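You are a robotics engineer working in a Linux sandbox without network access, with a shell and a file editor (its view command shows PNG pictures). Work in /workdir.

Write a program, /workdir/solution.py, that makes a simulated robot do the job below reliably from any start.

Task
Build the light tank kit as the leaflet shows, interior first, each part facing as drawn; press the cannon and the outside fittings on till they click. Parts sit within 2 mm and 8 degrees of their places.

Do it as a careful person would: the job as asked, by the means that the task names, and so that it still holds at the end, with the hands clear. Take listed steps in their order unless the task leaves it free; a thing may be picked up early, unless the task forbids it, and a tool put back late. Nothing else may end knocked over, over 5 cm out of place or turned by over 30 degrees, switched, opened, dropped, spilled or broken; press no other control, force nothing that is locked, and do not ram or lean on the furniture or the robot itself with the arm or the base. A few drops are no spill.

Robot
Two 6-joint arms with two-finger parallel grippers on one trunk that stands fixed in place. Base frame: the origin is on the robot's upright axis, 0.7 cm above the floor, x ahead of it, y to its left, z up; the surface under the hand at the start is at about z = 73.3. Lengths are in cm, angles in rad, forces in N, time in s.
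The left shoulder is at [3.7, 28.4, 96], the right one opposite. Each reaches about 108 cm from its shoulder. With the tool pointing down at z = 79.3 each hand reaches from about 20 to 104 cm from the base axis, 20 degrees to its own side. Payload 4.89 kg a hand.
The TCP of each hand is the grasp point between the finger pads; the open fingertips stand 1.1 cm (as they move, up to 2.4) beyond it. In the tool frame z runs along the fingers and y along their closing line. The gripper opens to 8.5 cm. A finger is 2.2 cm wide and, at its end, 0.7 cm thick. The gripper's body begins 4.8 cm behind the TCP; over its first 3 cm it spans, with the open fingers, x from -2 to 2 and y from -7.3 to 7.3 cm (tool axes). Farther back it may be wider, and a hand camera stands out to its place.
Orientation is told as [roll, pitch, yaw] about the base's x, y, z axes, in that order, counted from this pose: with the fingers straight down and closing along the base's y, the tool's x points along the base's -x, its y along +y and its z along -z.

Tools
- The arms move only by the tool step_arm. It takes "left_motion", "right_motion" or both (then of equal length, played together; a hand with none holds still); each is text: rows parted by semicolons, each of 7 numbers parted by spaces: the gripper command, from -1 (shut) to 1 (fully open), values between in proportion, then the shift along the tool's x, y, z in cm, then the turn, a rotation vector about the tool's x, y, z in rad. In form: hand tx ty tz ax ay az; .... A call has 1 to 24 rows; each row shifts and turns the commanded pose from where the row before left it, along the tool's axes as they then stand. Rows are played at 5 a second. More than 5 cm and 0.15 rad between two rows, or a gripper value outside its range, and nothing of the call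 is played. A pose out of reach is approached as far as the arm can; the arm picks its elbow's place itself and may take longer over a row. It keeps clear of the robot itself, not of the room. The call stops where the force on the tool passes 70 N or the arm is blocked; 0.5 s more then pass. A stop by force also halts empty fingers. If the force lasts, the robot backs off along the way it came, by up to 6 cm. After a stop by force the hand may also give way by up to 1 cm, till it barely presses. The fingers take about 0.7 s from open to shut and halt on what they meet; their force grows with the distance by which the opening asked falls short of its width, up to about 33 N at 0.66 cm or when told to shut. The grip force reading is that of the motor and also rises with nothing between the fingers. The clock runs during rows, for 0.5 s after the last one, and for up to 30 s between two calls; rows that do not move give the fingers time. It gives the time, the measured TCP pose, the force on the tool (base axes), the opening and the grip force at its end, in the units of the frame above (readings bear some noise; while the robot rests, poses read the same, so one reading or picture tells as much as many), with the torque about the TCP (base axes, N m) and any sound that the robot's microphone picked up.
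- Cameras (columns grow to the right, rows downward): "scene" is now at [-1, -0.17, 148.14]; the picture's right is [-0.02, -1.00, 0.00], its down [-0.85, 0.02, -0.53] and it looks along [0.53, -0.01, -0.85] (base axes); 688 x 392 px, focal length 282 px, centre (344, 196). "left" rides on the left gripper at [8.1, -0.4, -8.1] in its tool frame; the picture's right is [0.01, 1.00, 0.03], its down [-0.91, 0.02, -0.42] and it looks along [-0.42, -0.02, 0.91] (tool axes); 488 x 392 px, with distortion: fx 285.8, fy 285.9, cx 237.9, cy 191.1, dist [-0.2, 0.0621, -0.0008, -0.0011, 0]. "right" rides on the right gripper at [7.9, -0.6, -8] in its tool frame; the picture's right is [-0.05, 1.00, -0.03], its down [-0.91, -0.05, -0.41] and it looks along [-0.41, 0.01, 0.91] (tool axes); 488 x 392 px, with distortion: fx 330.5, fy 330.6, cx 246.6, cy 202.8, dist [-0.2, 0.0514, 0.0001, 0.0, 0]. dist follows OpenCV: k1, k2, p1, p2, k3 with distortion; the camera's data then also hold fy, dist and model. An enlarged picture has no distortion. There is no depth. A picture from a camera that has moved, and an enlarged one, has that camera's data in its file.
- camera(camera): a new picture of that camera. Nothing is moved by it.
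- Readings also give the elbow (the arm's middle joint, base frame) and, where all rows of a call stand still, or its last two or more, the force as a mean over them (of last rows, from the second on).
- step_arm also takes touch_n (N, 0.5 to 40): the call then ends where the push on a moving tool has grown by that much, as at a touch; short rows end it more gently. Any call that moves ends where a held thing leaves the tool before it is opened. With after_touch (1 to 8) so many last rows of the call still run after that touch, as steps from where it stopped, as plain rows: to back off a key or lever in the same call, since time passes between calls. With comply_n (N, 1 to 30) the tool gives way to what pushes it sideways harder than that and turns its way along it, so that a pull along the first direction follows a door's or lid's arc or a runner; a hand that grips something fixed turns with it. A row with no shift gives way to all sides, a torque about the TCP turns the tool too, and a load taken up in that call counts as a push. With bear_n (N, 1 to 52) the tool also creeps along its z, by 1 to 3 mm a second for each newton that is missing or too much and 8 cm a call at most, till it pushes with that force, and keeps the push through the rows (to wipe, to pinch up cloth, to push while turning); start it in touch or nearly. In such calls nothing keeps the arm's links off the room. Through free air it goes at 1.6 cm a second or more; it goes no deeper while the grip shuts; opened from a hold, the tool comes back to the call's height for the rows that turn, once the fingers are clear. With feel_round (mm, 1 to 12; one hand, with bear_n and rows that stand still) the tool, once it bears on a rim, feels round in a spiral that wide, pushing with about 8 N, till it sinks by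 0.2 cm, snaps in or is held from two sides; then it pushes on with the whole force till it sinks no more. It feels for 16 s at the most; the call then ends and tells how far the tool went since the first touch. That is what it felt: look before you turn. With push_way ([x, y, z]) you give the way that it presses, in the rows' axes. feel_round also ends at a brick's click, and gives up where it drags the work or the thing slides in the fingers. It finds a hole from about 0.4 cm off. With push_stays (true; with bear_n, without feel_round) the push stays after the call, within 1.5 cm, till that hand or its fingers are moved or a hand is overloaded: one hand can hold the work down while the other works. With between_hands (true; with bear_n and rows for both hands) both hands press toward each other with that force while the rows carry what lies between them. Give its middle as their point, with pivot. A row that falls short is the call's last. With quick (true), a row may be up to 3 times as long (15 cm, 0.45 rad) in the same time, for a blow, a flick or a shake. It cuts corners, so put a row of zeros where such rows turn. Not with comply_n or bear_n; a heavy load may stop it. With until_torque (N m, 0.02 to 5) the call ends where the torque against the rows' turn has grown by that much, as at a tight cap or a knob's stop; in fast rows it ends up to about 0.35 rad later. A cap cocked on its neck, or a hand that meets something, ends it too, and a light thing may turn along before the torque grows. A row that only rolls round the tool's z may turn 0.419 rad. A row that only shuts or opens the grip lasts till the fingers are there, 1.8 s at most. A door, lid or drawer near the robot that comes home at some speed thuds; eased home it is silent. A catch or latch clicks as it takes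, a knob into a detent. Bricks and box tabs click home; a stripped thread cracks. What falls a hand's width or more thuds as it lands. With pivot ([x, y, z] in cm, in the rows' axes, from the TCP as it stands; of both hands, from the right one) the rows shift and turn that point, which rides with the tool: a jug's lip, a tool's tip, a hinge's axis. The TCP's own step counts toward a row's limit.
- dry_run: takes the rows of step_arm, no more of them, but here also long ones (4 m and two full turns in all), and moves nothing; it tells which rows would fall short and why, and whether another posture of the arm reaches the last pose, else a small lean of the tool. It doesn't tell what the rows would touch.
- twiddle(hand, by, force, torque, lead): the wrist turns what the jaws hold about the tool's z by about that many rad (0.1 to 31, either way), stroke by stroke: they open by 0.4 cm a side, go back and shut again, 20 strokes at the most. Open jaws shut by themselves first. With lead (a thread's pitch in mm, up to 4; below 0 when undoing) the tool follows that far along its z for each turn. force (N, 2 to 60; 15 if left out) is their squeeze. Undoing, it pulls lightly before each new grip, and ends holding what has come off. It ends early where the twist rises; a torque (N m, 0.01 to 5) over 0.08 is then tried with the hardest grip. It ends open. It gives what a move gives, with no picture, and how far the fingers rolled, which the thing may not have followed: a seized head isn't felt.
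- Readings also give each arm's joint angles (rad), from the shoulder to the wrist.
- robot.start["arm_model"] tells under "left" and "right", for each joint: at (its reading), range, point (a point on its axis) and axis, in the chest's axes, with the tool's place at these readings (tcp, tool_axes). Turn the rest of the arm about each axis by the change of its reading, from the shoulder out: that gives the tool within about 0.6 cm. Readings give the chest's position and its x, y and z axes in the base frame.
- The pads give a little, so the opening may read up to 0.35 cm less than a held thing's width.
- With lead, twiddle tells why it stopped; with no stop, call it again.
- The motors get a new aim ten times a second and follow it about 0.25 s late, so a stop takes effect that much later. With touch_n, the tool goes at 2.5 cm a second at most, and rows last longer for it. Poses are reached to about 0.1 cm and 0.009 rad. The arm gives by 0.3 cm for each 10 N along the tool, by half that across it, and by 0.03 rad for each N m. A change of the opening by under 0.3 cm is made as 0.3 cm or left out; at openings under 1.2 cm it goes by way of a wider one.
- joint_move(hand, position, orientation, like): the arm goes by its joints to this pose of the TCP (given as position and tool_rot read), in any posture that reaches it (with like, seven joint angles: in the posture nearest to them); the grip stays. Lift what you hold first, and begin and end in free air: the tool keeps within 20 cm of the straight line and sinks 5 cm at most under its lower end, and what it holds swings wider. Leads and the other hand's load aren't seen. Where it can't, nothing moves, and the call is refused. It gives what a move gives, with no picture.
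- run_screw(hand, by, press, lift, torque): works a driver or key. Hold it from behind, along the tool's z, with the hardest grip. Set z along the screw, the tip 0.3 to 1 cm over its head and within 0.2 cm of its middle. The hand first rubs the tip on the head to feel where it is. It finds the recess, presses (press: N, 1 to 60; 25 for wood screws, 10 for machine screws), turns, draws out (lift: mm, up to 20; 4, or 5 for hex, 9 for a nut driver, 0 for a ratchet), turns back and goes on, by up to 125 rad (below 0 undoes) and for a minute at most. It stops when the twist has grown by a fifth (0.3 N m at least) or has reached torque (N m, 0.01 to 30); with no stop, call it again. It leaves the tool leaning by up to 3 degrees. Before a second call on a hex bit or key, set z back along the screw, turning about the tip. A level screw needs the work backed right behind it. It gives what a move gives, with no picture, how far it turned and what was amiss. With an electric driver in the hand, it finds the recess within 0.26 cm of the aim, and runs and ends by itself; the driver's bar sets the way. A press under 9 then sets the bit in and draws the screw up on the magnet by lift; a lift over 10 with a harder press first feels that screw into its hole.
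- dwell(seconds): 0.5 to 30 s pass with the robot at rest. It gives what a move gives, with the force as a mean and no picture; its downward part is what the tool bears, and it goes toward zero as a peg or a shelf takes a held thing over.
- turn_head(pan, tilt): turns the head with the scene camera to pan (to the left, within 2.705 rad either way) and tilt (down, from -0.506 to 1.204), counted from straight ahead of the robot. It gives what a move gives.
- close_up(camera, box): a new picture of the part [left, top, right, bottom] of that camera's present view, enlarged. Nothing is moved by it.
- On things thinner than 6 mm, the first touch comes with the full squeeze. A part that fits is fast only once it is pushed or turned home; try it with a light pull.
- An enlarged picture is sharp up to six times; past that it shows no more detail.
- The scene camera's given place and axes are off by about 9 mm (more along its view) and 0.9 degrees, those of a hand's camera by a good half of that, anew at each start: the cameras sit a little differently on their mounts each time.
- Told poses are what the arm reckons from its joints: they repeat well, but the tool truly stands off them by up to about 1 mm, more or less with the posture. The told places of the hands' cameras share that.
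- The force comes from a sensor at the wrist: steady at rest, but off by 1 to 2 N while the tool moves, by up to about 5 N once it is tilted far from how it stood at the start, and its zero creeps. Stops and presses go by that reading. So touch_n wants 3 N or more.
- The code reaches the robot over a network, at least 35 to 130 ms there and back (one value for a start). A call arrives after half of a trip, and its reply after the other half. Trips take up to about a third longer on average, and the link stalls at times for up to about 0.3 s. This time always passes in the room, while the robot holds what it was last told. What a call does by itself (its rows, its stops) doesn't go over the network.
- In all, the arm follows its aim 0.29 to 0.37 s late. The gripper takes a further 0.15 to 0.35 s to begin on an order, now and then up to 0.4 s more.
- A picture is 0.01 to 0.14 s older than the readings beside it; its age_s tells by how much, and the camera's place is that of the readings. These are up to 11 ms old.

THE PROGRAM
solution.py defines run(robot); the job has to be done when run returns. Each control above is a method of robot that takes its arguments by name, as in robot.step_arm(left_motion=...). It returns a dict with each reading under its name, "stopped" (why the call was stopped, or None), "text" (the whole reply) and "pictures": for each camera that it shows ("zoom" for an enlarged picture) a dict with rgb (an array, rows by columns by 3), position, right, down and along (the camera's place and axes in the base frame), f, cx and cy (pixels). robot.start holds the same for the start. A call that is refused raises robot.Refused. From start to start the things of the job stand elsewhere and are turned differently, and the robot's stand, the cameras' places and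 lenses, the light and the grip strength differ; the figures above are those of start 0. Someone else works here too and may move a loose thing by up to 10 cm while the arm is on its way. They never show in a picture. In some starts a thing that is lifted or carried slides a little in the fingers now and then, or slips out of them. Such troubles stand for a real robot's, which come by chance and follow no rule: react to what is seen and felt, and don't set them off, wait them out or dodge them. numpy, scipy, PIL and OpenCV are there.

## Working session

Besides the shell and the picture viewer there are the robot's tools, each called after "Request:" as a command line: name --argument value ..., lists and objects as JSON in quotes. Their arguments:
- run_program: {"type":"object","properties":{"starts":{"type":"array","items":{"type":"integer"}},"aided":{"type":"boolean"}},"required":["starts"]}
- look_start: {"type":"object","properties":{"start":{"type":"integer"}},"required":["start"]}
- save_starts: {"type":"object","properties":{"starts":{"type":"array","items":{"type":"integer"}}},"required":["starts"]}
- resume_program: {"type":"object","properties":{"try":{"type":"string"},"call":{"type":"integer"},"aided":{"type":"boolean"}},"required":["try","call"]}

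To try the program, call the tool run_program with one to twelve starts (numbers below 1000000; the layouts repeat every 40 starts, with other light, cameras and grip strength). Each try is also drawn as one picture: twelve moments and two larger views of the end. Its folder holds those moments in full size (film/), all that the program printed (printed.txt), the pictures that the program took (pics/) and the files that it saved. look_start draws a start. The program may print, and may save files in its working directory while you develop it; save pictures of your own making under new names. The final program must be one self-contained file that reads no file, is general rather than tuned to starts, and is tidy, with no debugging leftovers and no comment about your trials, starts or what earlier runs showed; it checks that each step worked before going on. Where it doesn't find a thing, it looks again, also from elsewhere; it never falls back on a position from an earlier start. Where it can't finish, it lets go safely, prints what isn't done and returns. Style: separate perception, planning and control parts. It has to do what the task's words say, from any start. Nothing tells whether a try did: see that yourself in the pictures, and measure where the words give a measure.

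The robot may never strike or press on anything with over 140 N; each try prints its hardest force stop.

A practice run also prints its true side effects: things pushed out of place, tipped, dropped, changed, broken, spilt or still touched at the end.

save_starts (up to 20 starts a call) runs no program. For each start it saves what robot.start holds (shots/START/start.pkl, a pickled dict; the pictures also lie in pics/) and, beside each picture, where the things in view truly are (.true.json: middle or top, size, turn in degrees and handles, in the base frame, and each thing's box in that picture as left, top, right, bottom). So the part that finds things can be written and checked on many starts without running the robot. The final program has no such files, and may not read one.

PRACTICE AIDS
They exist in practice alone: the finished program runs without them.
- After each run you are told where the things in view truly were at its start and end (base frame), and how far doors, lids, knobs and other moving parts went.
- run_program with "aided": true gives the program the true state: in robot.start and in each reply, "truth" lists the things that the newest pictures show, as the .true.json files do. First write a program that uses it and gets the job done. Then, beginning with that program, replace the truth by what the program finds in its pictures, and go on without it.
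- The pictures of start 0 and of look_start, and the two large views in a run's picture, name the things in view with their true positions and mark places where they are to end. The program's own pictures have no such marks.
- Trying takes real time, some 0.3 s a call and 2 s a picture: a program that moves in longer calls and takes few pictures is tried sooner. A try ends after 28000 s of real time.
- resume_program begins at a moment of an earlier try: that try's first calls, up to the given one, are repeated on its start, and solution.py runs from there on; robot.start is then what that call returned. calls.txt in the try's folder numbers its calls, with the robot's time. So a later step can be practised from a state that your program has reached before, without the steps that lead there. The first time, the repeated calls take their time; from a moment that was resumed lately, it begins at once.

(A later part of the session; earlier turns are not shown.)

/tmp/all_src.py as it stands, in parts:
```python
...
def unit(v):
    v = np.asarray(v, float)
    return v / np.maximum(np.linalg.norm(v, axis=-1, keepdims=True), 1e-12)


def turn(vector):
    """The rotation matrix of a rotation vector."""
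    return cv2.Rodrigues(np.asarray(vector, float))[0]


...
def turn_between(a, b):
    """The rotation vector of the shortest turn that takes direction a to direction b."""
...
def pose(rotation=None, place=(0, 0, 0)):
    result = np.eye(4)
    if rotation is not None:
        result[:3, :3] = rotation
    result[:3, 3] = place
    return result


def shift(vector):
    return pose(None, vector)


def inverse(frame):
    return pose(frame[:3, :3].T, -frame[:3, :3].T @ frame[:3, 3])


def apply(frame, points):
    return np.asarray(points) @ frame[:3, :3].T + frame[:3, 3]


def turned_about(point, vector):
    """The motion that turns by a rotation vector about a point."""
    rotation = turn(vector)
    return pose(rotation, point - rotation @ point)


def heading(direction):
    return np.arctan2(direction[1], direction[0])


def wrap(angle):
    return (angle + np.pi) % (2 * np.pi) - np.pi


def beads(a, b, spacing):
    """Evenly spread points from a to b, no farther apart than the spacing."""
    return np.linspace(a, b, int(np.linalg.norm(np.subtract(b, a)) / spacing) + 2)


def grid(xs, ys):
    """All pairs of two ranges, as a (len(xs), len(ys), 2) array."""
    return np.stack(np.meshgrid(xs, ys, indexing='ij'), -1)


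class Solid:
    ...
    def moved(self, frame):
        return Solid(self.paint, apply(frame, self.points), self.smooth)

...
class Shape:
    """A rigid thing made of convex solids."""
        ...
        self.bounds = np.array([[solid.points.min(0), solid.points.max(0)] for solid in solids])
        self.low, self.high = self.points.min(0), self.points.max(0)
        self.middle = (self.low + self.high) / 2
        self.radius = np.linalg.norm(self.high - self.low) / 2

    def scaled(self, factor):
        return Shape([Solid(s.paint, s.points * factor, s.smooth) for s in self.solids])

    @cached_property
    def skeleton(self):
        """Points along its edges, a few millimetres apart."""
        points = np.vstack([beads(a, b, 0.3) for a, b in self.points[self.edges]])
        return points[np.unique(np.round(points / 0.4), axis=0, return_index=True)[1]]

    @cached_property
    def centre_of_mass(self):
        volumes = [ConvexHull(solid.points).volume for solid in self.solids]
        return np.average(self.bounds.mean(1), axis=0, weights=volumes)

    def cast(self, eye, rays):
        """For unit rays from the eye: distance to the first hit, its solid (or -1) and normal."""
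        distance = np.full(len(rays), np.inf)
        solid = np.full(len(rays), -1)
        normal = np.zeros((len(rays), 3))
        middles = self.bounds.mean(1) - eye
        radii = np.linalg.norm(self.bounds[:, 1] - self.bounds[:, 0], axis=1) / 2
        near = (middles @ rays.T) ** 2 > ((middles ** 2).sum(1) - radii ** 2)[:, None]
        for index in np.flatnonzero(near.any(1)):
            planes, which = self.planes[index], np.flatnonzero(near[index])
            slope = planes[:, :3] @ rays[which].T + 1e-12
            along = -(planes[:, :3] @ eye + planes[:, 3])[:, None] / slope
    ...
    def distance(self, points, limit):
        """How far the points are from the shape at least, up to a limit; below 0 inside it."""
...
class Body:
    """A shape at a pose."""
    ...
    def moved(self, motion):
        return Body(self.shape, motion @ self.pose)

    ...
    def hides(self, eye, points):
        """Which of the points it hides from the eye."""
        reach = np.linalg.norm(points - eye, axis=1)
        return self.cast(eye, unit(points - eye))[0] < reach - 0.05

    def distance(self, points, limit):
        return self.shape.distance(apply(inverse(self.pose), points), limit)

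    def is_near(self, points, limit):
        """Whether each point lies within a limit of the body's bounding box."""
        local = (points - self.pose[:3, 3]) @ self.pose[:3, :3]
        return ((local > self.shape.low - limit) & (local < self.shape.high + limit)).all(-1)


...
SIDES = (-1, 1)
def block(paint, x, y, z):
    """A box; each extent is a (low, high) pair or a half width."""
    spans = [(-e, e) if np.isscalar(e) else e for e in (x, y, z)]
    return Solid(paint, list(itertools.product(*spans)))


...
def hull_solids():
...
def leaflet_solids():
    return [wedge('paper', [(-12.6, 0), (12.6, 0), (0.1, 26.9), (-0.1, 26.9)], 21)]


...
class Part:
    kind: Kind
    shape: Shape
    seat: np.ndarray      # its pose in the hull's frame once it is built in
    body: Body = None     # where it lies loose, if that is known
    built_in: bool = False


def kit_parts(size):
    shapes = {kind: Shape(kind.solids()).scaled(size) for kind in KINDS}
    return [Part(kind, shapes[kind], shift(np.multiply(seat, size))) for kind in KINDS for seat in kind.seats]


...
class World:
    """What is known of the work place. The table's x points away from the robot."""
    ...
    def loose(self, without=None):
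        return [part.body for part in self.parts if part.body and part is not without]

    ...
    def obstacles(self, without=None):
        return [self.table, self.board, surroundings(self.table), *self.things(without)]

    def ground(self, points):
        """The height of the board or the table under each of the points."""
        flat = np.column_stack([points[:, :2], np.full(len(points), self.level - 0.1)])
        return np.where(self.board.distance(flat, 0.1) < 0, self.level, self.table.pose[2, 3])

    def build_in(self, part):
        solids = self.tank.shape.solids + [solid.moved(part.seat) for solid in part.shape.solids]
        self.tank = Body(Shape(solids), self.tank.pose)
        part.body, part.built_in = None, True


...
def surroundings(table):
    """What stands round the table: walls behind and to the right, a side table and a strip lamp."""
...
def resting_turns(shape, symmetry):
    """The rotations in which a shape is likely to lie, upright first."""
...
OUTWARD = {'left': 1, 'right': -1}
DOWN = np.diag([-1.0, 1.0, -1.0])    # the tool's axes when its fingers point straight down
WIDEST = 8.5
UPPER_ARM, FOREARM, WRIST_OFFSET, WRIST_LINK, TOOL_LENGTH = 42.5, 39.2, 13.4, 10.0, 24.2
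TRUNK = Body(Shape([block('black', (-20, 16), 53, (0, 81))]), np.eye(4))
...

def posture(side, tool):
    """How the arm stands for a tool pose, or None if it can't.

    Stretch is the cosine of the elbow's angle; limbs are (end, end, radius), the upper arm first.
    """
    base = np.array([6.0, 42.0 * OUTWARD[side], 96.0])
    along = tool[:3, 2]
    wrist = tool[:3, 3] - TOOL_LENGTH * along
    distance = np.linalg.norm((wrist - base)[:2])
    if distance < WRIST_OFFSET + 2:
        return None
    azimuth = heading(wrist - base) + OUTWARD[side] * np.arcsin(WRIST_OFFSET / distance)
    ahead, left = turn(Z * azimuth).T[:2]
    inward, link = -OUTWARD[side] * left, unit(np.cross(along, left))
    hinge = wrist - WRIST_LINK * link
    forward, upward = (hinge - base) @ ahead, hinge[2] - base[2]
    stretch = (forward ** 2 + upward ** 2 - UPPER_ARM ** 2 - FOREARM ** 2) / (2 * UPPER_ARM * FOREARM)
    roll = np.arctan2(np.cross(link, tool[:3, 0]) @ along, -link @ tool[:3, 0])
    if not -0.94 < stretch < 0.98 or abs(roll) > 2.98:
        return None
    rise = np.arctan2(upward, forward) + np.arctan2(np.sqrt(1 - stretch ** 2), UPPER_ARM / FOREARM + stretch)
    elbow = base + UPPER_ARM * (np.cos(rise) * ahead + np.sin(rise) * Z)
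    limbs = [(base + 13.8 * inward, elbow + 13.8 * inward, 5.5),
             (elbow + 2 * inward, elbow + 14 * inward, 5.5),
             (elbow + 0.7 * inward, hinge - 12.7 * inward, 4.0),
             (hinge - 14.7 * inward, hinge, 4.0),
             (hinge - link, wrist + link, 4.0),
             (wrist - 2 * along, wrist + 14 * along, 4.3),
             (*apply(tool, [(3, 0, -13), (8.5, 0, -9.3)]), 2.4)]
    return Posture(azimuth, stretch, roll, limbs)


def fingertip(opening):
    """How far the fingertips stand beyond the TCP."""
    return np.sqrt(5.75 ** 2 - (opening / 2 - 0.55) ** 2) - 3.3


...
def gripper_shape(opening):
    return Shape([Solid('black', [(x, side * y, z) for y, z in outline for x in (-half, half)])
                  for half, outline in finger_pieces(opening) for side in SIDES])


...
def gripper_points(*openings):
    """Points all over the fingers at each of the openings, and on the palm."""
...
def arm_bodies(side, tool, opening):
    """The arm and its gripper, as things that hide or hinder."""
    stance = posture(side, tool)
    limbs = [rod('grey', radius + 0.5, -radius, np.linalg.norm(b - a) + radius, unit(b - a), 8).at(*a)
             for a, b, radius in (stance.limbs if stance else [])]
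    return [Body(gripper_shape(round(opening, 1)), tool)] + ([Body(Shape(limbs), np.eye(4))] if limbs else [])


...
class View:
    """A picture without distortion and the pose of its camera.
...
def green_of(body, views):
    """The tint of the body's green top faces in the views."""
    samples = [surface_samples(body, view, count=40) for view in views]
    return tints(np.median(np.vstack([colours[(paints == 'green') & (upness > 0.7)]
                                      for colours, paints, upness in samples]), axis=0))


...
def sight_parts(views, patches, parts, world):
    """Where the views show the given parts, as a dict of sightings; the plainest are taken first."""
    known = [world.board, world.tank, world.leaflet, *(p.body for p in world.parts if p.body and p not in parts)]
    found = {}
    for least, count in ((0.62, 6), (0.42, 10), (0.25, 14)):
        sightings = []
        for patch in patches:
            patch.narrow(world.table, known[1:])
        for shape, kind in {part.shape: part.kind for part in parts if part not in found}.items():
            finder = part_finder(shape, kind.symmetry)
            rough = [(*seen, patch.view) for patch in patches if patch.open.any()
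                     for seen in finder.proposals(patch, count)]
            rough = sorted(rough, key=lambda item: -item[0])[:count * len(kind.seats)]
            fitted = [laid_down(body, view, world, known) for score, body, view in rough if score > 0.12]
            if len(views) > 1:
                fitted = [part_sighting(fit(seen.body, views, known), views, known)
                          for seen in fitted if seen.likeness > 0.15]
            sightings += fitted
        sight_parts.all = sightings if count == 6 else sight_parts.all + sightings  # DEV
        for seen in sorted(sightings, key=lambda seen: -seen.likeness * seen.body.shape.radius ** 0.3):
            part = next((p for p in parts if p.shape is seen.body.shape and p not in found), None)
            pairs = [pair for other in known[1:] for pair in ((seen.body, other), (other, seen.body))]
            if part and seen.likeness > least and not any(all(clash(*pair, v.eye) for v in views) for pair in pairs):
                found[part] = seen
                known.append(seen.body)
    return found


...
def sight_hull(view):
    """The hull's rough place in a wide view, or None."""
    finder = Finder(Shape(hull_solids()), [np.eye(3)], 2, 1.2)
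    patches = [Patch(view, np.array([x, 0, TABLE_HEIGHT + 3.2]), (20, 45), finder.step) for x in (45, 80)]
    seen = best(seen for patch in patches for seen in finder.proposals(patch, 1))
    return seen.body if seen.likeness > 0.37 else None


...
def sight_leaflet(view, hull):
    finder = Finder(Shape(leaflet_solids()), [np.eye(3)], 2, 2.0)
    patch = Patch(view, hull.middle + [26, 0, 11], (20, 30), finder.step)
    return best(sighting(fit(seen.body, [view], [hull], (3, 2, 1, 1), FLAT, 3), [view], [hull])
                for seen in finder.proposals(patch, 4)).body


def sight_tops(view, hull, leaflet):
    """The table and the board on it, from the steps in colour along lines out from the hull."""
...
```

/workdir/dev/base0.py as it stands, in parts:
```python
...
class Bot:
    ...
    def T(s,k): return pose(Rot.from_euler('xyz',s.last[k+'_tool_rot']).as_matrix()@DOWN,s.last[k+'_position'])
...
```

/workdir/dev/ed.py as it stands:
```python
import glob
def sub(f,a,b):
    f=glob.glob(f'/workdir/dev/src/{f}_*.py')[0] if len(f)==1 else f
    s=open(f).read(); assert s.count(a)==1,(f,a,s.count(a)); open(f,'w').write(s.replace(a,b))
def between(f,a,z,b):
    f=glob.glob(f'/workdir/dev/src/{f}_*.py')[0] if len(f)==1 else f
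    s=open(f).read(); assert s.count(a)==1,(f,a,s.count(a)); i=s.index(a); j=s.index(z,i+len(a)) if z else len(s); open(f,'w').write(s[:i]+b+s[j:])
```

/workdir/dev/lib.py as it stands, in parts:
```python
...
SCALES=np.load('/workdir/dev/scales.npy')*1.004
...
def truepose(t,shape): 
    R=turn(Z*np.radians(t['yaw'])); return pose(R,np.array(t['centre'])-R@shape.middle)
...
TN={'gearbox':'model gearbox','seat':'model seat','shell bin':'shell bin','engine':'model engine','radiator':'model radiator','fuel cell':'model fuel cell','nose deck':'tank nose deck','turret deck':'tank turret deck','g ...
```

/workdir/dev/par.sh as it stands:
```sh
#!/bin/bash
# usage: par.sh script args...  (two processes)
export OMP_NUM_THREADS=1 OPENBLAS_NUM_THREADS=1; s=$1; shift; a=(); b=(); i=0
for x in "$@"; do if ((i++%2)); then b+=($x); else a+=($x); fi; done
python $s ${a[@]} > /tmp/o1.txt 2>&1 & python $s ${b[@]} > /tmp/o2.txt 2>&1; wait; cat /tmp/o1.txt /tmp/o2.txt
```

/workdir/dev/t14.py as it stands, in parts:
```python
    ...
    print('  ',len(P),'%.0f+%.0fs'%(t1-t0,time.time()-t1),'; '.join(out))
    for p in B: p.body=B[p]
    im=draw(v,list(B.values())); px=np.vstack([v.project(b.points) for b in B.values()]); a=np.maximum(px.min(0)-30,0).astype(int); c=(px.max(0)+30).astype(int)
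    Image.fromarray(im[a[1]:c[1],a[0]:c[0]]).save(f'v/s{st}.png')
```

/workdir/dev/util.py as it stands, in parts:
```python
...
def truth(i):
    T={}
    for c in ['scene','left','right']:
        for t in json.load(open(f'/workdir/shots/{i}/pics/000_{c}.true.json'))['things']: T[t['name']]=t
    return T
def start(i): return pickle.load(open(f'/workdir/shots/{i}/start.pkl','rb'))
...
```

```bash
cd /workdir/dev; cat > src/i_motion.py <<'E'
# ======================================================================================
# Planning: clearances, routes and viewpoints
# ======================================================================================

HIGHEST = 110.0    # for the TCP; the wrist then stays under the lamp


def tilt(tool):
    return np.arccos(np.clip(-tool[2, 2], -1, 1))


def gap(points, obstacles, limit, radii=0.0):
    """The least distance, up to a limit, between balls at the points and the obstacles."""
    least, radii = limit, np.broadcast_to(radii, len(points))
    for body in obstacles:
        near = body.is_near(points, limit + radii[:, None])
        if near.any():
            least = min(least, (body.distance(points[near], limit + radii.max()) - radii[near]).min())
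    return least


def finger_gap(tool, width, opening, obstacles, limit=0.35):
    """How clear of the obstacles the fingers keep while they move between two openings."""
    fingers = Body(gripper_shape(round(opening, 2)), tool)
    near = [body for body in obstacles if body.is_near(fingers.middle, fingers.shape.radius)]
    corners = np.vstack([body.points for body in near] + [np.zeros((0, 3))])
    return min(gap(apply(tool, gripper_points(round(width, 2), round(opening, 2))), near, limit),
               gap(corners, [fingers], limit))


def limb_balls(stance):
    chains = [(beads(a, b, 2.0), radius) for a, b, radius in stance.limbs]
    return np.vstack([chain for chain, _ in chains]), np.concatenate([[r] * len(chain) for chain, r in chains])


def arm_gap(stance, obstacles, limit):
    centres, radii = limb_balls(stance)
    return gap(centres, obstacles, limit, radii)


def strain(side, tool, obstacles):
    """How awkward it is for an arm to work at a tool pose; infinite where it can't."""
    stance = posture(side, tool)
    if tilt(tool) > 1.13 or not stance or abs(stance.roll) > 2.85 or not posture(side, shift(10 * Z) @ tool):
        return np.inf
    room = arm_gap(stance, obstacles, 3.0)
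    if room < 1.0:
        return np.inf
    return (2 * tilt(tool) ** 2 + 0.05 * abs(stance.roll) + 0.2 * (1 + stance.stretch)
            + 5 * max(abs(stance.stretch) - 0.85, 0) + 0.3 * (3.0 - room))


def glide(side, start, goal, stride=4.0, swing=0.13):
    """Poses on the straight way to a goal, the hand rolling round the way that the wrist can."""
    def split(tool):
        lean = turn_between(-Z, tool[:3, 2])
        yaw, stance = heading((turn(-lean) @ tool[:3, :3] @ DOWN)[:, 0]), posture(side, tool, strict=False)
        wound = stance.azimuth + stance.roll
        return np.r_[tool[:3, 3], lean, wound + wrap(yaw - wound)]

    first, last = split(start), split(goal)
    way = last - first
    count = max(np.linalg.norm(way[:3]) / stride, (np.linalg.norm(way[3:6]) + abs(way[6])) / swing)
    return [pose(turn(step[3:6]) @ turn(Z * step[6]) @ DOWN, step[:3])
            for step in np.linspace(first, last, int(count) + 2)[1:]]


def glide_through(side, poses):
    return [tool for start, goal in zip(poses, poses[1:]) for tool in glide(side, start, goal)]


def route(side, start, goal, outline, world, other_arm):
    """Tool poses up over the kit, across and down to a goal, or None.

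    The outline holds points of the fingers and their load, in the tool's frame.
    """
    canopy = max(body.points[:, 2].max() for body in (world.tank, *world.loose())) + 1.5
    obstacles = [world.leaflet, surroundings(world.table), TRUNK, *other_arm]

    def raised(tool):
        camera = apply(tool, CAMERA_END)[2] - CAMERA_RADIUS
        return shift(Z * max(canopy - min(apply(tool, outline)[:, 2].min(), camera), 0)) @ tool

    def room(tool):
        stance = posture(side, tool)
        return min(arm_gap(stance, obstacles, 2.5), gap(apply(tool, outline), obstacles, 2.5)) if stance else -np.inf

    first, last = raised(start), raised(goal)
    hubs = [last[:3, 3], first[:3, 3]] + [(x, OUTWARD[side] * y, z) for z in (95, 106)
                                          for y in (15, 0, 30) for x in (38, 50, 30, 62)]
    detours = [[]] + [[pose(first[:3, :3], hub), pose(last[:3, :3], hub)] for hub in hubs] \
        + [[pose(DOWN, hub)] for hub in hubs]
    for wanted in (max(min(room(first), room(last)) - 0.3, 0.5), 0.5):
        for detour in detours:
            across = [raised(tool) for tool in glide_through(side, [first, *detour, last])]
            if all(room(tool) >= wanted for tool in across[:-1]):
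                return glide_through(side, [start, first, *across, goal])
    return None


def tool_turns(leans):
    """Tool rotations all round the compass, with the fingers leaning toward the camera's side."""
    return [turn(Z * yaw) @ DOWN @ turn(Y * lean) for lean in leans for yaw in np.arange(12) * np.pi / 6]


def aimed(rotation, target, aside, distance):
    """The tool pose from which its camera sees the target clear of the fingers."""
    return pose(rotation, target - rotation @ (CAMERA_PLACE + distance * unit([-0.3, aside, 1])))


def viewing_strain(side, tool, target, world, hindrances):
    """The strain of a pose for a look at a body, raised by what it can't see of it."""
    things = [thing for thing in world.things() if thing is not target]
    cost = strain(side, tool, [*world.obstacles(), *hindrances[side]])
    if cost == np.inf or tool[2, 3] > HIGHEST or finger_gap(tool, WIDEST, WIDEST, world.things(), 1.5) < 1.5:
        return np.inf
    points = apply(target.pose, target.shape.skeleton[::max(len(target.shape.skeleton) // 30, 1)])
    return cost + 6 * np.any([thing.hides(apply(tool, CAMERA_PLACE), points) for thing in things], axis=0).mean()


def stereo_viewpoints(target, world, hindrances, tools, distance=24.0):
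    """Pairs of poses for looks at a body from two sides, as (side, poses), the handiest first."""
    options = []
    for side, rotation in itertools.product(OUTWARD, tool_turns((0, -0.35, 0.4, -0.65, 0.8))):
        pair = [aimed(rotation, target.middle, aside, distance) for aside in (-0.33, 0.33)]
        pair.sort(key=lambda tool: np.linalg.norm(tool[:3, 3] - tools[side][:3, 3]))
        cost = max(viewing_strain(side, tool, target, world, hindrances) for tool in pair)
        if cost < np.inf:
            options.append((cost, side, pair))
    return [option[1:] for option in sorted(options, key=lambda option: option[0])]


def calibration_viewpoints(side, world, hindrances, count=6):
    """Poses for looks at the hull that differ in their turn as much as they can."""
    tools = [aimed(rotation, world.tank.middle, 0, 30.0) for rotation in tool_turns((0, -0.35, 0.5))]
    tools = [tool for tool in tools if viewing_strain(side, tool, world.tank, world, hindrances) < 2.2
             and gap(apply(tool, gripper_points(WIDEST)), [world.leaflet], 4) >= 4]
    chosen = tools[:1]
    while len(chosen) < min(count, len(tools)):
        chosen.append(max(tools, key=lambda tool: min(
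            np.linalg.norm((tool - other)[:3, :3] * [1, 1, 3]) for other in chosen)))
    return sorted(chosen, key=lambda tool: posture(side, tool).roll)


def resting_pose(side, world):
    """Where an arm waits, out of the other one's way."""
    tools = [pose(DOWN, (x, OUTWARD[side] * y, 107)) for x, y in ((32, 36), (32, 30), (34, 24), (36, 18))]
    return max(tools, key=lambda tool: arm_gap(posture(side, tool), world.obstacles(), 4))


def unhiding_pose(side, world, eye):
    """Where an arm hides the least of the work place from the head."""
    low, high = world.board.shape.low[:2] - [5, 18], world.board.shape.high[:2] + 18
    points = apply(world.board.pose, grid(*np.linspace(low, high, 14).T).reshape(-1, 2) @ [X, Y])

    def cost(tool):
        hidden = np.any([body.hides(eye, points) for body in arm_bodies(side, tool, WIDEST)], axis=0)
        return hidden.sum() + strain(side, tool, world.obstacles())

    return min((pose(DOWN, (x, OUTWARD[side] * y, HIGHEST)) for x in range(35, 75, 5) for y in (18, 26, 34)), key=cost)


E
cat > src/j_grasping.py <<'E'
# ======================================================================================
# Planning: grasps and carries
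# ======================================================================================

Grasp = namedtuple('Grasp', 'cost hold width')    # hold: the tool's pose in the part's frame
Carry = namedtuple('Carry', 'cost part side grasp opening goal fall seats')
RELEASE = 0.4    # how much the fingers open to let go


@lru_cache
def grasp_families(shape, symmetry):
    """Grasps across the shape's outer faces, in lists of one tool rotation each, the best first."""
    firm = np.vstack([solid.points for solid in shape.solids if np.ptp(solid.points, axis=0).min() > 0.5])
    families = []
    for angle in np.arange(max(symmetry, 4)) * 2 * np.pi / max(symmetry, 4):
        for pitch in np.arange(24) * np.pi / 12:
            rotation = turn(Z * angle) @ DOWN @ turn(Y * pitch)
            across = firm @ rotation[:, 1]
            if np.ptp(across) < WIDEST - 1.2:
                faces = firm[np.minimum(across - across.min(), across.max() - across) < 0.13]
                families.append(grasps_on(faces, rotation))
    return [family for family in families if family]


def grasps_on(faces, rotation):
    """Grasps of one tool rotation on two opposite faces, given by their corners."""
    local = faces @ rotation
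    low, high = local.min(0), local.max(0)
    width, middle = high[1] - low[1], (low + high) / 2
    rims = ConvexHull(local[:, ::2]).equations
    spots = grid(np.arange(low[0] + 0.03, high[0], 0.1), np.arange(low[2] + 0.01, high[2], 0.05)).reshape(-1, 2)
    spots = spots[(spots @ rims[:, :2].T + rims[:, 2]).max(1) < 0]
    grasps = []
    for aside in (0, -0.3, 0.3, -0.6, 0.6, -0.9, 0.9, -1.3, 1.3, -2.0, 2.0, -3.0, 3.0):
        strip = spots[np.abs(spots[:, 0] - middle[0] - aside) < 1.1]
        if not len(strip) or np.ptp(strip[:, 0]) < 0.55:
            continue
        for bite in (0.39, 0.55, 0.7, 0.85, 1.05, 1.3, 1.6, 2.0):
            tip = strip[:, 1].min() + bite
            held = strip[strip[:, 1] < tip]
            lever = np.linalg.norm((rotation @ np.insert(held.mean(0), 1, middle[1]))[:2])
            cost = 0.5 / (len(held) * 0.1 * 0.05) + 0.25 / bite + 0.6 * lever + 0.3 * abs(aside)
            hold = pose(rotation, rotation @ [middle[0] + aside, middle[1], tip - fingertip(width)])
            grasps.append(Grasp(cost, hold, width))
    return sorted(grasps, key=lambda grasp: grasp.cost)


class CarryPlanner:
    """Finds ways to take one part from where it lies to its seat, or to a better place."""

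    def __init__(self, part, world, hindrances):
        self.part, self.world = part, world
        self.things = [world.table, world.board, *world.things(without=part)]
        self.obstacles = {side: [*world.obstacles(without=part), *hindrances[side]] for side in OUTWARD}
        self.families = grasp_families(part.shape, part.kind.symmetry)
        self.known = {}

    def _remembered(self, function, frame, *details):
        key = (function.__name__, frame.tobytes(), *details)
        if key not in self.known:
            self.known[key] = function(frame, *details)
        return self.known[key]

    def _strain(self, tool, side):
        return strain(side, tool, self.obstacles[side])

    def _room_to_take(self, tool, width):
        """The cost of getting the fingers round the part, and the opening for that."""
        for spare, cost in ((1.1, 0.0), (0.6, 0.8)):
            room = finger_gap(tool, width, width + spare, self.things)
            if room > 0.14:
                return cost + 3 * (0.35 - room), width + spare
        return np.inf, None

    def _room_to_leave(self, tool, width, pressed):
        """The cost of letting go, and how far the part then has to fall."""
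        for fall in (0.0,) if pressed else (0.0, 0.22, 0.45):
            room = finger_gap(shift(Z * fall) @ tool, width, width + RELEASE, self.things)
            if room > (0.12 if pressed else 0.03):
                return 4 * fall + 2 * (0.35 - room), fall
        return np.inf, None

    def _best(self, start, goals, seats, limit=np.inf):
        """The best carry from a pose to one of some (cost, pose) goals, if it is under the limit."""
        options = []
        for family, side in itertools.product(self.families, OUTWARD):
            hold = family[0].hold
            if seats and tilt(hold) > 0.55:
                continue
            taking = self._remembered(self._strain, start @ hold, side) + 4 * seats * tilt(hold)
            if taking < limit:
                options += [(taking + cost + self._remembered(self._strain, goal @ hold, side), side, family, goal)
                            for cost, goal in goals]
        carry, pressed = None, seats and self.part.kind.clicks
        for strains, side, family, goal in sorted(options, key=lambda option: option[0] + option[2][0].cost):
            for grasp in itertools.takewhile(lambda grasp: strains + grasp.cost < limit, family):
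                if self._digs_in(start, grasp, 0.1) or self._digs_in(goal, grasp, -0.45):
                    continue
                taking, opening = self._remembered(self._room_to_take, start @ grasp.hold, grasp.width)
                if strains + grasp.cost + taking < limit:
                    leaving, fall = self._remembered(self._room_to_leave, goal @ grasp.hold, grasp.width, pressed)
                    if strains + grasp.cost + taking + leaving < limit:
                        limit = strains + grasp.cost + taking + leaving
                        carry = Carry(limit, self.part, side, grasp, opening, goal, fall, seats)
        return carry

    def _digs_in(self, frame, grasp, margin):
        """Whether the fingertips come lower than a margin over the part's lowest point."""
        tips = apply(frame @ grasp.hold, [(side * 1.1, 0, fingertip(grasp.width)) for side in SIDES])
        return tips[:, 2].min() < (self.part.shape.points @ frame[2, :3]).min() + frame[2, 3] + margin

    def to_seat(self, limit, start=None):
        spins = np.arange(self.part.kind.symmetry) * 2 * np.pi / self.part.kind.symmetry
        goals = [(0.0, self.world.tank.pose @ self.part.seat @ pose(turn(Z * spin))) for spin in spins]
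        return self._best(self.part.body.pose if start is None else start, goals, True, limit)

    def to_better_place(self, shunned=None):
        """A carry that sets the part upright where it can be taken to its seat, or a step toward that."""
        body = self.part.body
        places = free_places(self.world, self.part, body.middle, shunned)
        rests = sorted(resting_turns(body.shape, 1), key=lambda rest: -rest[2, 2] - 0.1 * rest[2] @ body.pose[2, :3])
        for rest, ready in [(rests[0], True)] + [(rest, False) for rest in rests]:
            for place in places:
                goals = [laid_at(body.shape, turn(Z * k * np.pi / 4) @ rest, place) for k in range(8)]
                while goals and (carry := self._best(body.pose, [(0.0, goal) for goal in goals], False)):
                    if not ready or self.to_seat(FAIR, carry.goal):
                        return carry
                    goals = [goal for goal in goals if goal is not carry.goal]
        return None


def laid_at(shape, rotation, place):
    """The pose in which a shape, so turned, stands with its middle over a place."""
    return pose(rotation, place - np.r_[(rotation @ shape.middle)[:2], (shape.points @ rotation[2]).min()])


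def free_places(world, part, near, shunned=None, count=8):
    """Roomy places on the board or the table for a part, the handiest first."""
    table, radius = world.table, part.shape.radius
    spots = grid(*(np.arange(low, high, 1.5) for low, high in zip(table.shape.low[:2], table.shape.high[:2])))
    spots = apply(table.pose, spots.reshape(-1, 2) @ [X, Y])
    rim = np.array([radius + 0.5, radius + 0.5, 0])
    spots = spots[table.is_near(spots, 5 * Z - rim - 3)
                  & (world.board.is_near(spots, 5 * Z - rim) | ~world.board.is_near(spots, rim + 3))]
    spots[:, 2] = world.ground(spots)
    things = world.things(without=part) + ([shunned] if shunned else [])
    room = np.min([thing.distance(spots + Z, radius + 5) for thing in things], axis=0) - radius
    handy = (world.tank.middle + [50, 0, world.level]) / 2
    cost = -room + 0.08 * np.linalg.norm(spots - handy, axis=1) + 0.02 * np.linalg.norm(spots - near, axis=1)
    places = []
    for index in np.argsort(cost):
        if len(places) < count and room[index] > 1 and all(np.linalg.norm(spots[index] - p) > 7 for p in places):
            places.append(spots[index])
    return places


FAIR = 7.0    # a carry to the seat that costs more is put off till the part lies better


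def next_carry(part, world, hindrances):
    """What to carry next so as to get a part built in: the part itself, or one in its way."""
    planner = CarryPlanner(part, world, hindrances)
    carry = planner.to_seat(FAIR * (1 + part.moves)) or planner.to_better_place()
    others = sorted((other for other in world.parts if other.body and other is not part),
                    key=lambda other: gap(part.body.points, [other.body], 20))
    for other in others[:3]:
        carry = carry or CarryPlanner(other, world, hindrances).to_better_place(shunned=other.body)
    return carry


E
python - <<'E'
from ed import *
sub('d',"    built_in: bool = False\n","    built_in: bool = False\n    moves: int = 0        # how often it has been set down somewhere else\n")
sub('d',"return [self.table, self.board, surroundings(self.table), *self.things(without)]","return [self.table, self.board, surroundings(self.table), TRUNK, *self.things(without)]")
sub('e','''def posture(side, tool):
    """How the arm stands for a tool pose, or None if it can't.
''','''def posture(side, tool, strict=True):
    """How the arm stands for a tool pose; if it can't, None or else the nearest that it can.
''')
sub('e','''    distance = np.linalg.norm((wrist - base)[:2])
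    if distance < WRIST_OFFSET + 2:
        return None
''','''    distance = max(np.linalg.norm((wrist - base)[:2]), WRIST_OFFSET)
''')
sub('e','''    if not -0.94 < stretch < 0.98 or abs(roll) > 2.98:
        return None
''','''    if strict and not (distance > WRIST_OFFSET + 2 and -0.94 < stretch < 0.98 and abs(roll) < 2.98):
        return None
    stretch = np.clip(stretch, -1, 1)
''')
sub('e',"(*apply(tool, [(3, 0, -13), (8.5, 0, -9.3)]), 2.4)]","(*apply(tool, [(3, 0, -13), CAMERA_END]), CAMERA_RADIUS)]")
sub('e',"TRUNK = ","CAMERA_PLACE, CAMERA_END, CAMERA_RADIUS = np.array([8.0, -0.5, -8.0]), np.array([8.5, 0, -9.3]), 2.4\nTRUNK = ")
sub('t14.py',"    for p in B: p.body=B[p]\n","    for p in B: p.body=B[p]\n    pickle.dump([p.body and p.body.pose for p in W.parts],open(f'v/parts{st}.pkl','wb'))\n")
sub('g',"(0.25, 14)","(0.2, 14)")
E
cat > mkworlds.py <<'E'
from lib import *
# rough worlds for all 40 layouts from truth (+ start picture for room)
out={}
for st in range(40):
    p=start(st)['pictures']['scene']; v=View(p); T=truth(st); th=T['tank lower hull']; sh=Shape(hull_solids()).scaled(SCALES[st]); h=Body(sh,truepose(th,sh))
    r=sight_hull(v); v.green=green_of(r,[v]); v.frame=turned_about(v.eye,turn_between(unit(r.middle-v.eye),unit(h.middle-v.eye)))@v.frame
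    l=sight_leaflet(v,h); t,b=sight_tops(v,h,l); out[st]=dict(t=(t.shape.low,t.shape.high,t.pose),b=(b.shape.low,b.shape.high,b.pose),l=l.pose,h=h.pose)
pickle.dump(out,open('worlds.pkl','wb'))
E
cat >> lib.py <<'E'
def fakeworld(st):
    d=pickle.load(open('/workdir/dev/worlds.pkl','rb'))[st]; s=SCALES[st]; T=truth(st); rng=np.random.default_rng(st)
    bx=lambda q: Body(Shape([block('rust',*zip(q[0],q[1]))]),q[2])
    W=World(bx(d['t']),bx(d['b']),Body(Shape(leaflet_solids()),d['l']),Body(Shape(hull_solids()).scaled(s),d['h']),parts=kit_parts(s))
    for p in W.parts:
        t=T.get(TN[p.kind.name])
        if t:
            R=turn(Z*np.radians(t['yaw']))@(resting_turns(p.shape,1)[1] if t['tilt']>60 else np.eye(3)); c=np.array(t['centre'])
            b=Body(p.shape,laid_at(p.shape,R,c)); p.body=b.moved(shift(Z*(W.ground(b.points).max()-c[2])))
        else:
            while True:
                c=apply(W.board.pose,rng.uniform(W.board.shape.low-[2,12,0],W.board.shape.high+[6,0,0])); c[2]=W.level
                b=Body(p.shape,laid_at(p.shape,turn(Z*rng.uniform(0,7))@resting_turns(p.shape,1)[p.kind.name=='drum'],c))
                if gap(apply(b.pose,b.shape.skeleton),W.things(),2)>1: break
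            p.body=b.moved(shift(Z*(W.ground(b.points).max()-c[2])))
    return W
E
cat > t17.py <<'E'
from lib import *
import time
for st in map(int,sys.argv[1:]):
    W=fakeworld(st); rest={k:resting_pose(k,W) for k in OUTWARD}; other={'left':'right','right':'left'}
    H={k:arm_bodies(other[k],rest[other[k]],8.5) for k in OUTWARD}; out=[]; T0=time.time(); V=len(sys.argv)<3
    eye=np.array([0,0,148.]); 
    for k in OUTWARD:
        cv=calibration_viewpoints(k,W,H); seq=[rest[k],unhiding_pose(k,W,eye),*cv,rest[k]]
        if len(cv)<6: out.append(f'cal {k} {len(cv)}')
        for a,b in zip(seq,seq[1:]):
            if route(k,a,b,gripper_points(8.5),W,H[k]) is None: out.append('CALROUTE')
    for p in W.parts:
        for n in range(6):
            t0=time.time(); vp=stereo_viewpoints(p.body,W,H,rest)
            if not vp: out.append(p.kind.name+' NOVIEW')
            t1=time.time(); c=next_carry(p,W,H)
            if not c: out.append(p.kind.name+' NOPLAN'); W.build_in(p); break
            q=c.part; pick=q.body.pose@c.grasp.hold; drop=c.goal@c.grasp.hold; t2=time.time(); ol=np.vstack([gripper_points(round(c.grasp.width,1)),apply(inverse(c.grasp.hold),q.shape.points)])
            R=[route(c.side,pick,drop,ol,W,H[c.side]),route(c.side,drop,rest[c.side],gripper_points(8.5),W,H[c.side])]
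            if vp: k,pr=vp[0]; R+=[route(k,rest[k],pr[0],gripper_points(8.5),W,H[k]),route(k,*pr,gripper_points(8.5),W,H[k]),route(c.side,pr[1] if k==c.side else rest[c.side],pick,gripper_points(8.5),W,H[c.side])]
            d='%s %s c%.1f t%d/%d %s z%.2f f%.2f o%.1f'%(q.kind.name[:8],c.side[0],c.cost,np.degrees(tilt(pick)),np.degrees(tilt(drop)),'XY'[int(abs(c.grasp.hold[1,1])>.5)],apply(c.grasp.hold,[0,0,fingertip(c.grasp.width)])[2],c.fall,c.opening-c.grasp.width)+('' if c.seats else ' MOVE')+''.join(' NOROUTE%d'%i for i,r in enumerate(R) if r is None)
            if V: print(d,'%.1f %.1f %.1fs'%(t1-t0,t2-t1,time.time()-t2),[r and len(r) for r in R])
            elif 'NOR' in d or (not c.seats and (q.body.pose[2,2]>.5 or q is not p or n)) or (c.seats and tilt(drop)>.1) or t2-t1>15: out.append(d+(' %ds'%(t2-t1))*(t2-t1>15))
            if c.seats: W.build_in(p); break
            q.body=Body(q.shape,c.goal); q.moves+=1
        else: out.append(p.kind.name+' LOOP'); W.build_in(p)
    print(st,'%.0fs'%(time.time()-T0),'; '.join(out),flush=True)
E
export OMP_NUM_THREADS=1; python mkworlds.py; timeout 400 python t17.py 0
```

```text
gearbox l c0.7 t0/0 Y z1.96 f0.00 o1.1 0.4 0.9 0.1s [15, 16, 9, 6, 14]
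seat l c0.7 t0/0 Y z1.46 f0.00 o1.1 0.4 0.6 0.0s [11, 16, 9, 6, 8]
shell bi r c1.0 t0/0 Y z1.35 f0.00 o1.1 0.3 0.8 0.1s [21, 15, 11, 6, 7]
engine r c0.7 t0/0 Y z2.03 f0.00 o1.1 0.4 1.2 0.1s [10, 15, 12, 6, 11]
radiator l c0.8 t0/0 Y z2.37 f0.00 o1.1 0.3 0.9 0.1s [21, 14, 9, 6, 7]
fuel cel l c0.9 t0/0 Y z1.96 f0.00 o1.1 0.4 1.1 0.1s [8, 14, 11, 6, 8]
nose dec l c1.2 t0/0 X z1.33 f0.00 o1.1 0.3 0.4 0.1s [15, 16, 8, 6, 6]
turret d r c4.0 t0/0 X z1.49 f0.45 o1.1 0.3 1.8 0.1s [21, 27, 9, 6, 13]
exhaust  r c1.1 t0/0 X z1.18 f0.00 o1.1 0.3 0.3 0.1s [20, 16, 8, 6, 17]
grille d l c3.9 t0/0 X z1.49 f0.45 o1.1 0.3 2.2 0.0s [11, 13, 8, 6, 6]
turret r c0.7 t0/0 Y z0.80 f0.00 o1.1 0.3 0.2 0.1s [24, 15, 8, 6, 14]
cannon l c1.0 t0/0 Y z0.58 f0.00 o1.1 0.3 0.2 0.1s [28, 15, 7, 6, 16]
searchli r c1.4 t0/0 Y z1.28 f0.00 o1.1 0.2 0.3 0.1s [17, 14, 15, 6, 17]
cupola l c1.4 t0/0 Y z0.31 f0.00 o1.1 0.2 0.8 0.1s [24, 14, 13, 6, 12]
hatch l c1.9 t0/0 Y z0.40 f0.00 o1.1 0.3 1.6 0.1s [15, 17, 8, 6, 6]
crate l c2.8 t14/14 X z0.69 f0.00 o1.1 0.2 0.4 0.1s [17, 16, 11, 6, 10]
crate r c4.8 t30/30 X z1.04 f0.00 o1.1 0.1 0.6 0.1s [19, 13, 13, 6, 14]
drum r c1.3 t13/13 X z1.64 f0.00 o1.1 MOVE 0.1 0.5 0.1s [25, 18, 7, 6, 8]
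drum l c3.9 t28/59 X z1.34 f0.00 o1.1 MOVE NOROUTE0 NOROUTE1 0.3 0.7 2.8s [None, None, 10, 6, 20]
drum l c0.7 t0/0 X z0.56 f0.00 o1.1 0.4 0.5 0.1s [20, 14, 10, 6, 17]
drum r c1.2 t1/1 X z1.68 f0.00 o1.1 MOVE 0.2 0.3 0.1s [14, 15, 7, 6, 20]
drum l c6.4 t58/30 X z1.24 f0.00 o1.1 0.4 0.0 0.1s [32, 12, 11, 6, 27]
0 29s 
```

```bash
cd /workdir/dev; python - <<'E'
from ed import *
sub('j',"< 0.13]","< 0.08]")
sub('j',"""            taking = self._remembered(self._strain, start @ hold, side) + 4 * seats * tilt(hold)
""","""            taking = 6 * seats * tilt(hold) + (0 if start is None else self._remembered(self._strain, start @ hold, side))
""")
sub('j',"""                if self._digs_in(start, grasp, 0.1) or self._digs_in(goal, grasp, -0.45):
                    continue
                taking, opening = self._remembered(self._room_to_take, start @ grasp.hold, grasp.width)
""","""                if self._digs_in(goal, grasp, -0.45) or (start is not None and self._digs_in(start, grasp, 0.1)):
                    continue
                taking, opening = (0, None) if start is None else self._remembered(
                    self._room_to_take, start @ grasp.hold, grasp.width)
""")
sub('j','''"""The best carry from a pose to one of some (cost, pose) goals, if it is under the limit."""''','''"""The best carry from a pose (None: from anywhere) to one of the goals, if it is under the limit."""''')
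sub('j',"""(taking + cost + self._remembered(self._strain, goal @ hold, side), side, family, goal)
                            for cost, goal in goals]""","""(taking + self._remembered(self._strain, goal @ hold, side), side, family, goal)
                            for goal in goals]""")
between('j',"    def to_seat(","    def to_better_place",'''    @cached_property
    def _seats(self):
        spins = np.arange(self.part.kind.symmetry) * 2 * np.pi / self.part.kind.symmetry
        return [self.world.tank.pose @ self.part.seat @ pose(turn(Z * spin)) for spin in spins]

    @cached_property
    def ideal(self):
        """The carry to the seat if the part lay as well as it could."""
        return self._best(None, self._seats, True)

    def to_seat(self, start, allowance=2.5):
        """A carry from a pose to the seat that costs at most an allowance more than the ideal one."""
        return self.ideal and self._best(start, self._seats, True, self.ideal.cost + allowance)

''')
sub('j',"self._best(body.pose, [(0.0, goal) for goal in goals], False)","self._best(body.pose, goals, False)")
sub('j',"self.to_seat(FAIR, carry.goal)","self.to_seat(carry.goal)")
sub('j',"FAIR = 7.0    # a carry to the seat that costs more is put off till the part lies better\n\n\n","")
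sub('j',"planner.to_seat(FAIR * (1 + part.moves))","planner.to_seat(part.body.pose, 2.5 + part.moves)")
E
cat > t18.py <<'E'
from lib import *
W=fakeworld(0); rest={k:resting_pose(k,W) for k in OUTWARD}; other={'left':'right','right':'left'}
H={k:arm_bodies(other[k],rest[other[k]],8.5) for k in OUTWARD}
for p in W.parts:
    if p.kind.name=='searchlight':
        P=CarryPlanner(p,W,H); c=P.to_seat(p.body.pose)
        for g in [f for f in P.families if any(c.grasp is g for g in f)][0][:6]: print('%.2f'%g.cost,g.hold[:3,3],P._room_to_take(p.body.pose@g.hold,g.width),P._room_to_leave(c.goal@g.hold,g.width,True))
    if p.kind.name in('crate','drum'): print(p.kind.name,apply(inverse(W.table.pose),p.body.middle))
    if p.kind.name=='drum':
        for n in range(3):
            c=next_carry(p,W,H); pick=p.body.pose@c.grasp.hold; drop=c.goal@c.grasp.hold
            r=route(c.side,drop,rest[c.side],gripper_points(8.5),W,H[c.side]); print(c.side,drop[:3,2:].T,r and len(r))
            if not r:
                for t in glide_through(c.side,[drop,shift(15*Z)@drop,rest[c.side]])[:14]:
                    s=posture(c.side,t,False); print(t[:3,3],'%.2f %.2f'%(s.stretch,s.roll),[round(arm_gap(s,[o],3),1) for o in (W.leaflet,surroundings(W.table),TRUNK,*H[c.side])])
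            if c.seats: break
            p.body=Body(p.shape,c.goal)
    W.build_in(p)
E
python t18.py
```

```text
0.58 [0.    0.    1.249] (inf, None) (inf, None)
0.61 [0.    0.    1.649] (inf, None) (inf, None)
0.65 [0.    0.    1.949] (inf, None) (inf, None)
0.67 [0.    0.3   1.249] (inf, None) (inf, None)
0.67 [-0.    -0.3    1.249] (inf, None) (inf, None)
0.69 [0.    0.    2.199] (inf, None) (inf, None)
crate [10.531 33.517  1.695]
crate [ 12.296 -46.927   0.825]
drum [-20.867 -38.628   1.751]
right [[ 0.    -0.229 -0.974]
 [33.745 -6.344 77.134]] 18
left [[ 0.     0.866 -0.5  ]
 [33.608 -7.719 76.657]] None
[33.608 -7.719 80.407] 0.44 -0.30 [3, 3, 3, np.float64(2.8), 3]
[33.608 -7.719 84.157] 0.45 -0.30 [3, 3, 3, np.float64(1.2), 3]
[33.608 -7.719 87.907] 0.47 -0.30 [3, 3, 3, np.float64(-0.1), np.float64(2.6)]
[33.608 -7.719 91.657] 0.51 -0.30 [3, 3, 3, np.float64(-3.2), np.float64(1.0)]
[33.532 -5.637 92.387] 0.40 -0.26 [3, 3, 3, np.float64(-1.7), np.float64(2.0)]
[33.455 -3.555 93.118] 0.29 -0.22 [3, 3, 3, np.float64(-0.7), np.float64(2.1)]
[33.379 -1.474 93.849] 0.19 -0.19 [3, 3, 3, np.float64(2.1), 3]
[33.302  0.608 94.579] 0.10 -0.16 [3, 3, 3, 3, 3]
[33.225  2.69  95.31 ] 0.01 -0.13 [3, 3, 3, 3, 3]
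[33.149  4.772 96.04 ] -0.07 -0.10 [3, 3, 3, 3, 3]
[33.072  6.854 96.771] -0.15 -0.07 [3, 3, 3, 3, 3]
[32.996  8.936 97.502] -0.22 -0.05 [3, 3, 3, 3, 3]
[32.919 11.018 98.232] -0.28 -0.03 [3, 3, 3, 3, 3]
[32.843 13.099 98.963] -0.34 -0.02 [3, 3, 3, 3, 3]
left [[ 0.     0.    -1.   ]
 [54.972  8.543 81.653]] 14
drum [-18.639  26.187   1.751]
right [[-0.022 -0.022 -1.   ]
 [34.047  3.133 76.939]] 15
right [[ 0.     0.866 -0.5  ]
 [34.284  1.38  76.657]] 26
left [[ 0.     0.    -1.   ]
 [42.212  7.65  81.653]] 12
```

```bash
cd /workdir/dev; python - <<'E'
from ed import *
between('i','''    stance = posture(side, tool)
    if tilt(tool) > 1.13''','''    if room < 1.0''','''    stance, lifted = posture(side, tool), posture(side, shift(Z * np.clip(92 - tool[2, 3], 0, 15)) @ tool)
    if tilt(tool) > 1.13 or not stance or not lifted or abs(stance.roll) > 2.85:
        return np.inf
    room = min(arm_gap(stance, obstacles, 3.0), arm_gap(lifted, obstacles, 3.0))
''')
sub('i','''    stance, lifted = posture(side, tool), posture(side, shift(Z * np.clip(92 - tool[2, 3], 0, 15)) @ tool)
    if tilt(tool) > 1.13 or not stance''','''    if tilt(tool) > 1.13:
        return np.inf
    stance, lifted = posture(side, tool), posture(side, shift(Z * max(CRUISING - tool[2, 3], 0)) @ tool)
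    if not stance''')
sub('i',"HIGHEST = 110.0    # for the TCP; the wrist then stays under the lamp\n","CRUISING = 92.0    # a height of the TCP that clears the finished tank\nHIGHEST = 110.0    # a height of the TCP at which the wrist stays under the lamp\n")
sub('i',"((32, 36), (32, 30), (34, 24), (36, 18))","((30, 40), (28, 33), (28, 26), (32, 20))")
E
timeout 570 ./par.sh t17.py 1 27 39 2 3 4 5 6 7 8 9 10 11 12 13 14
```

```text
(no output)
```

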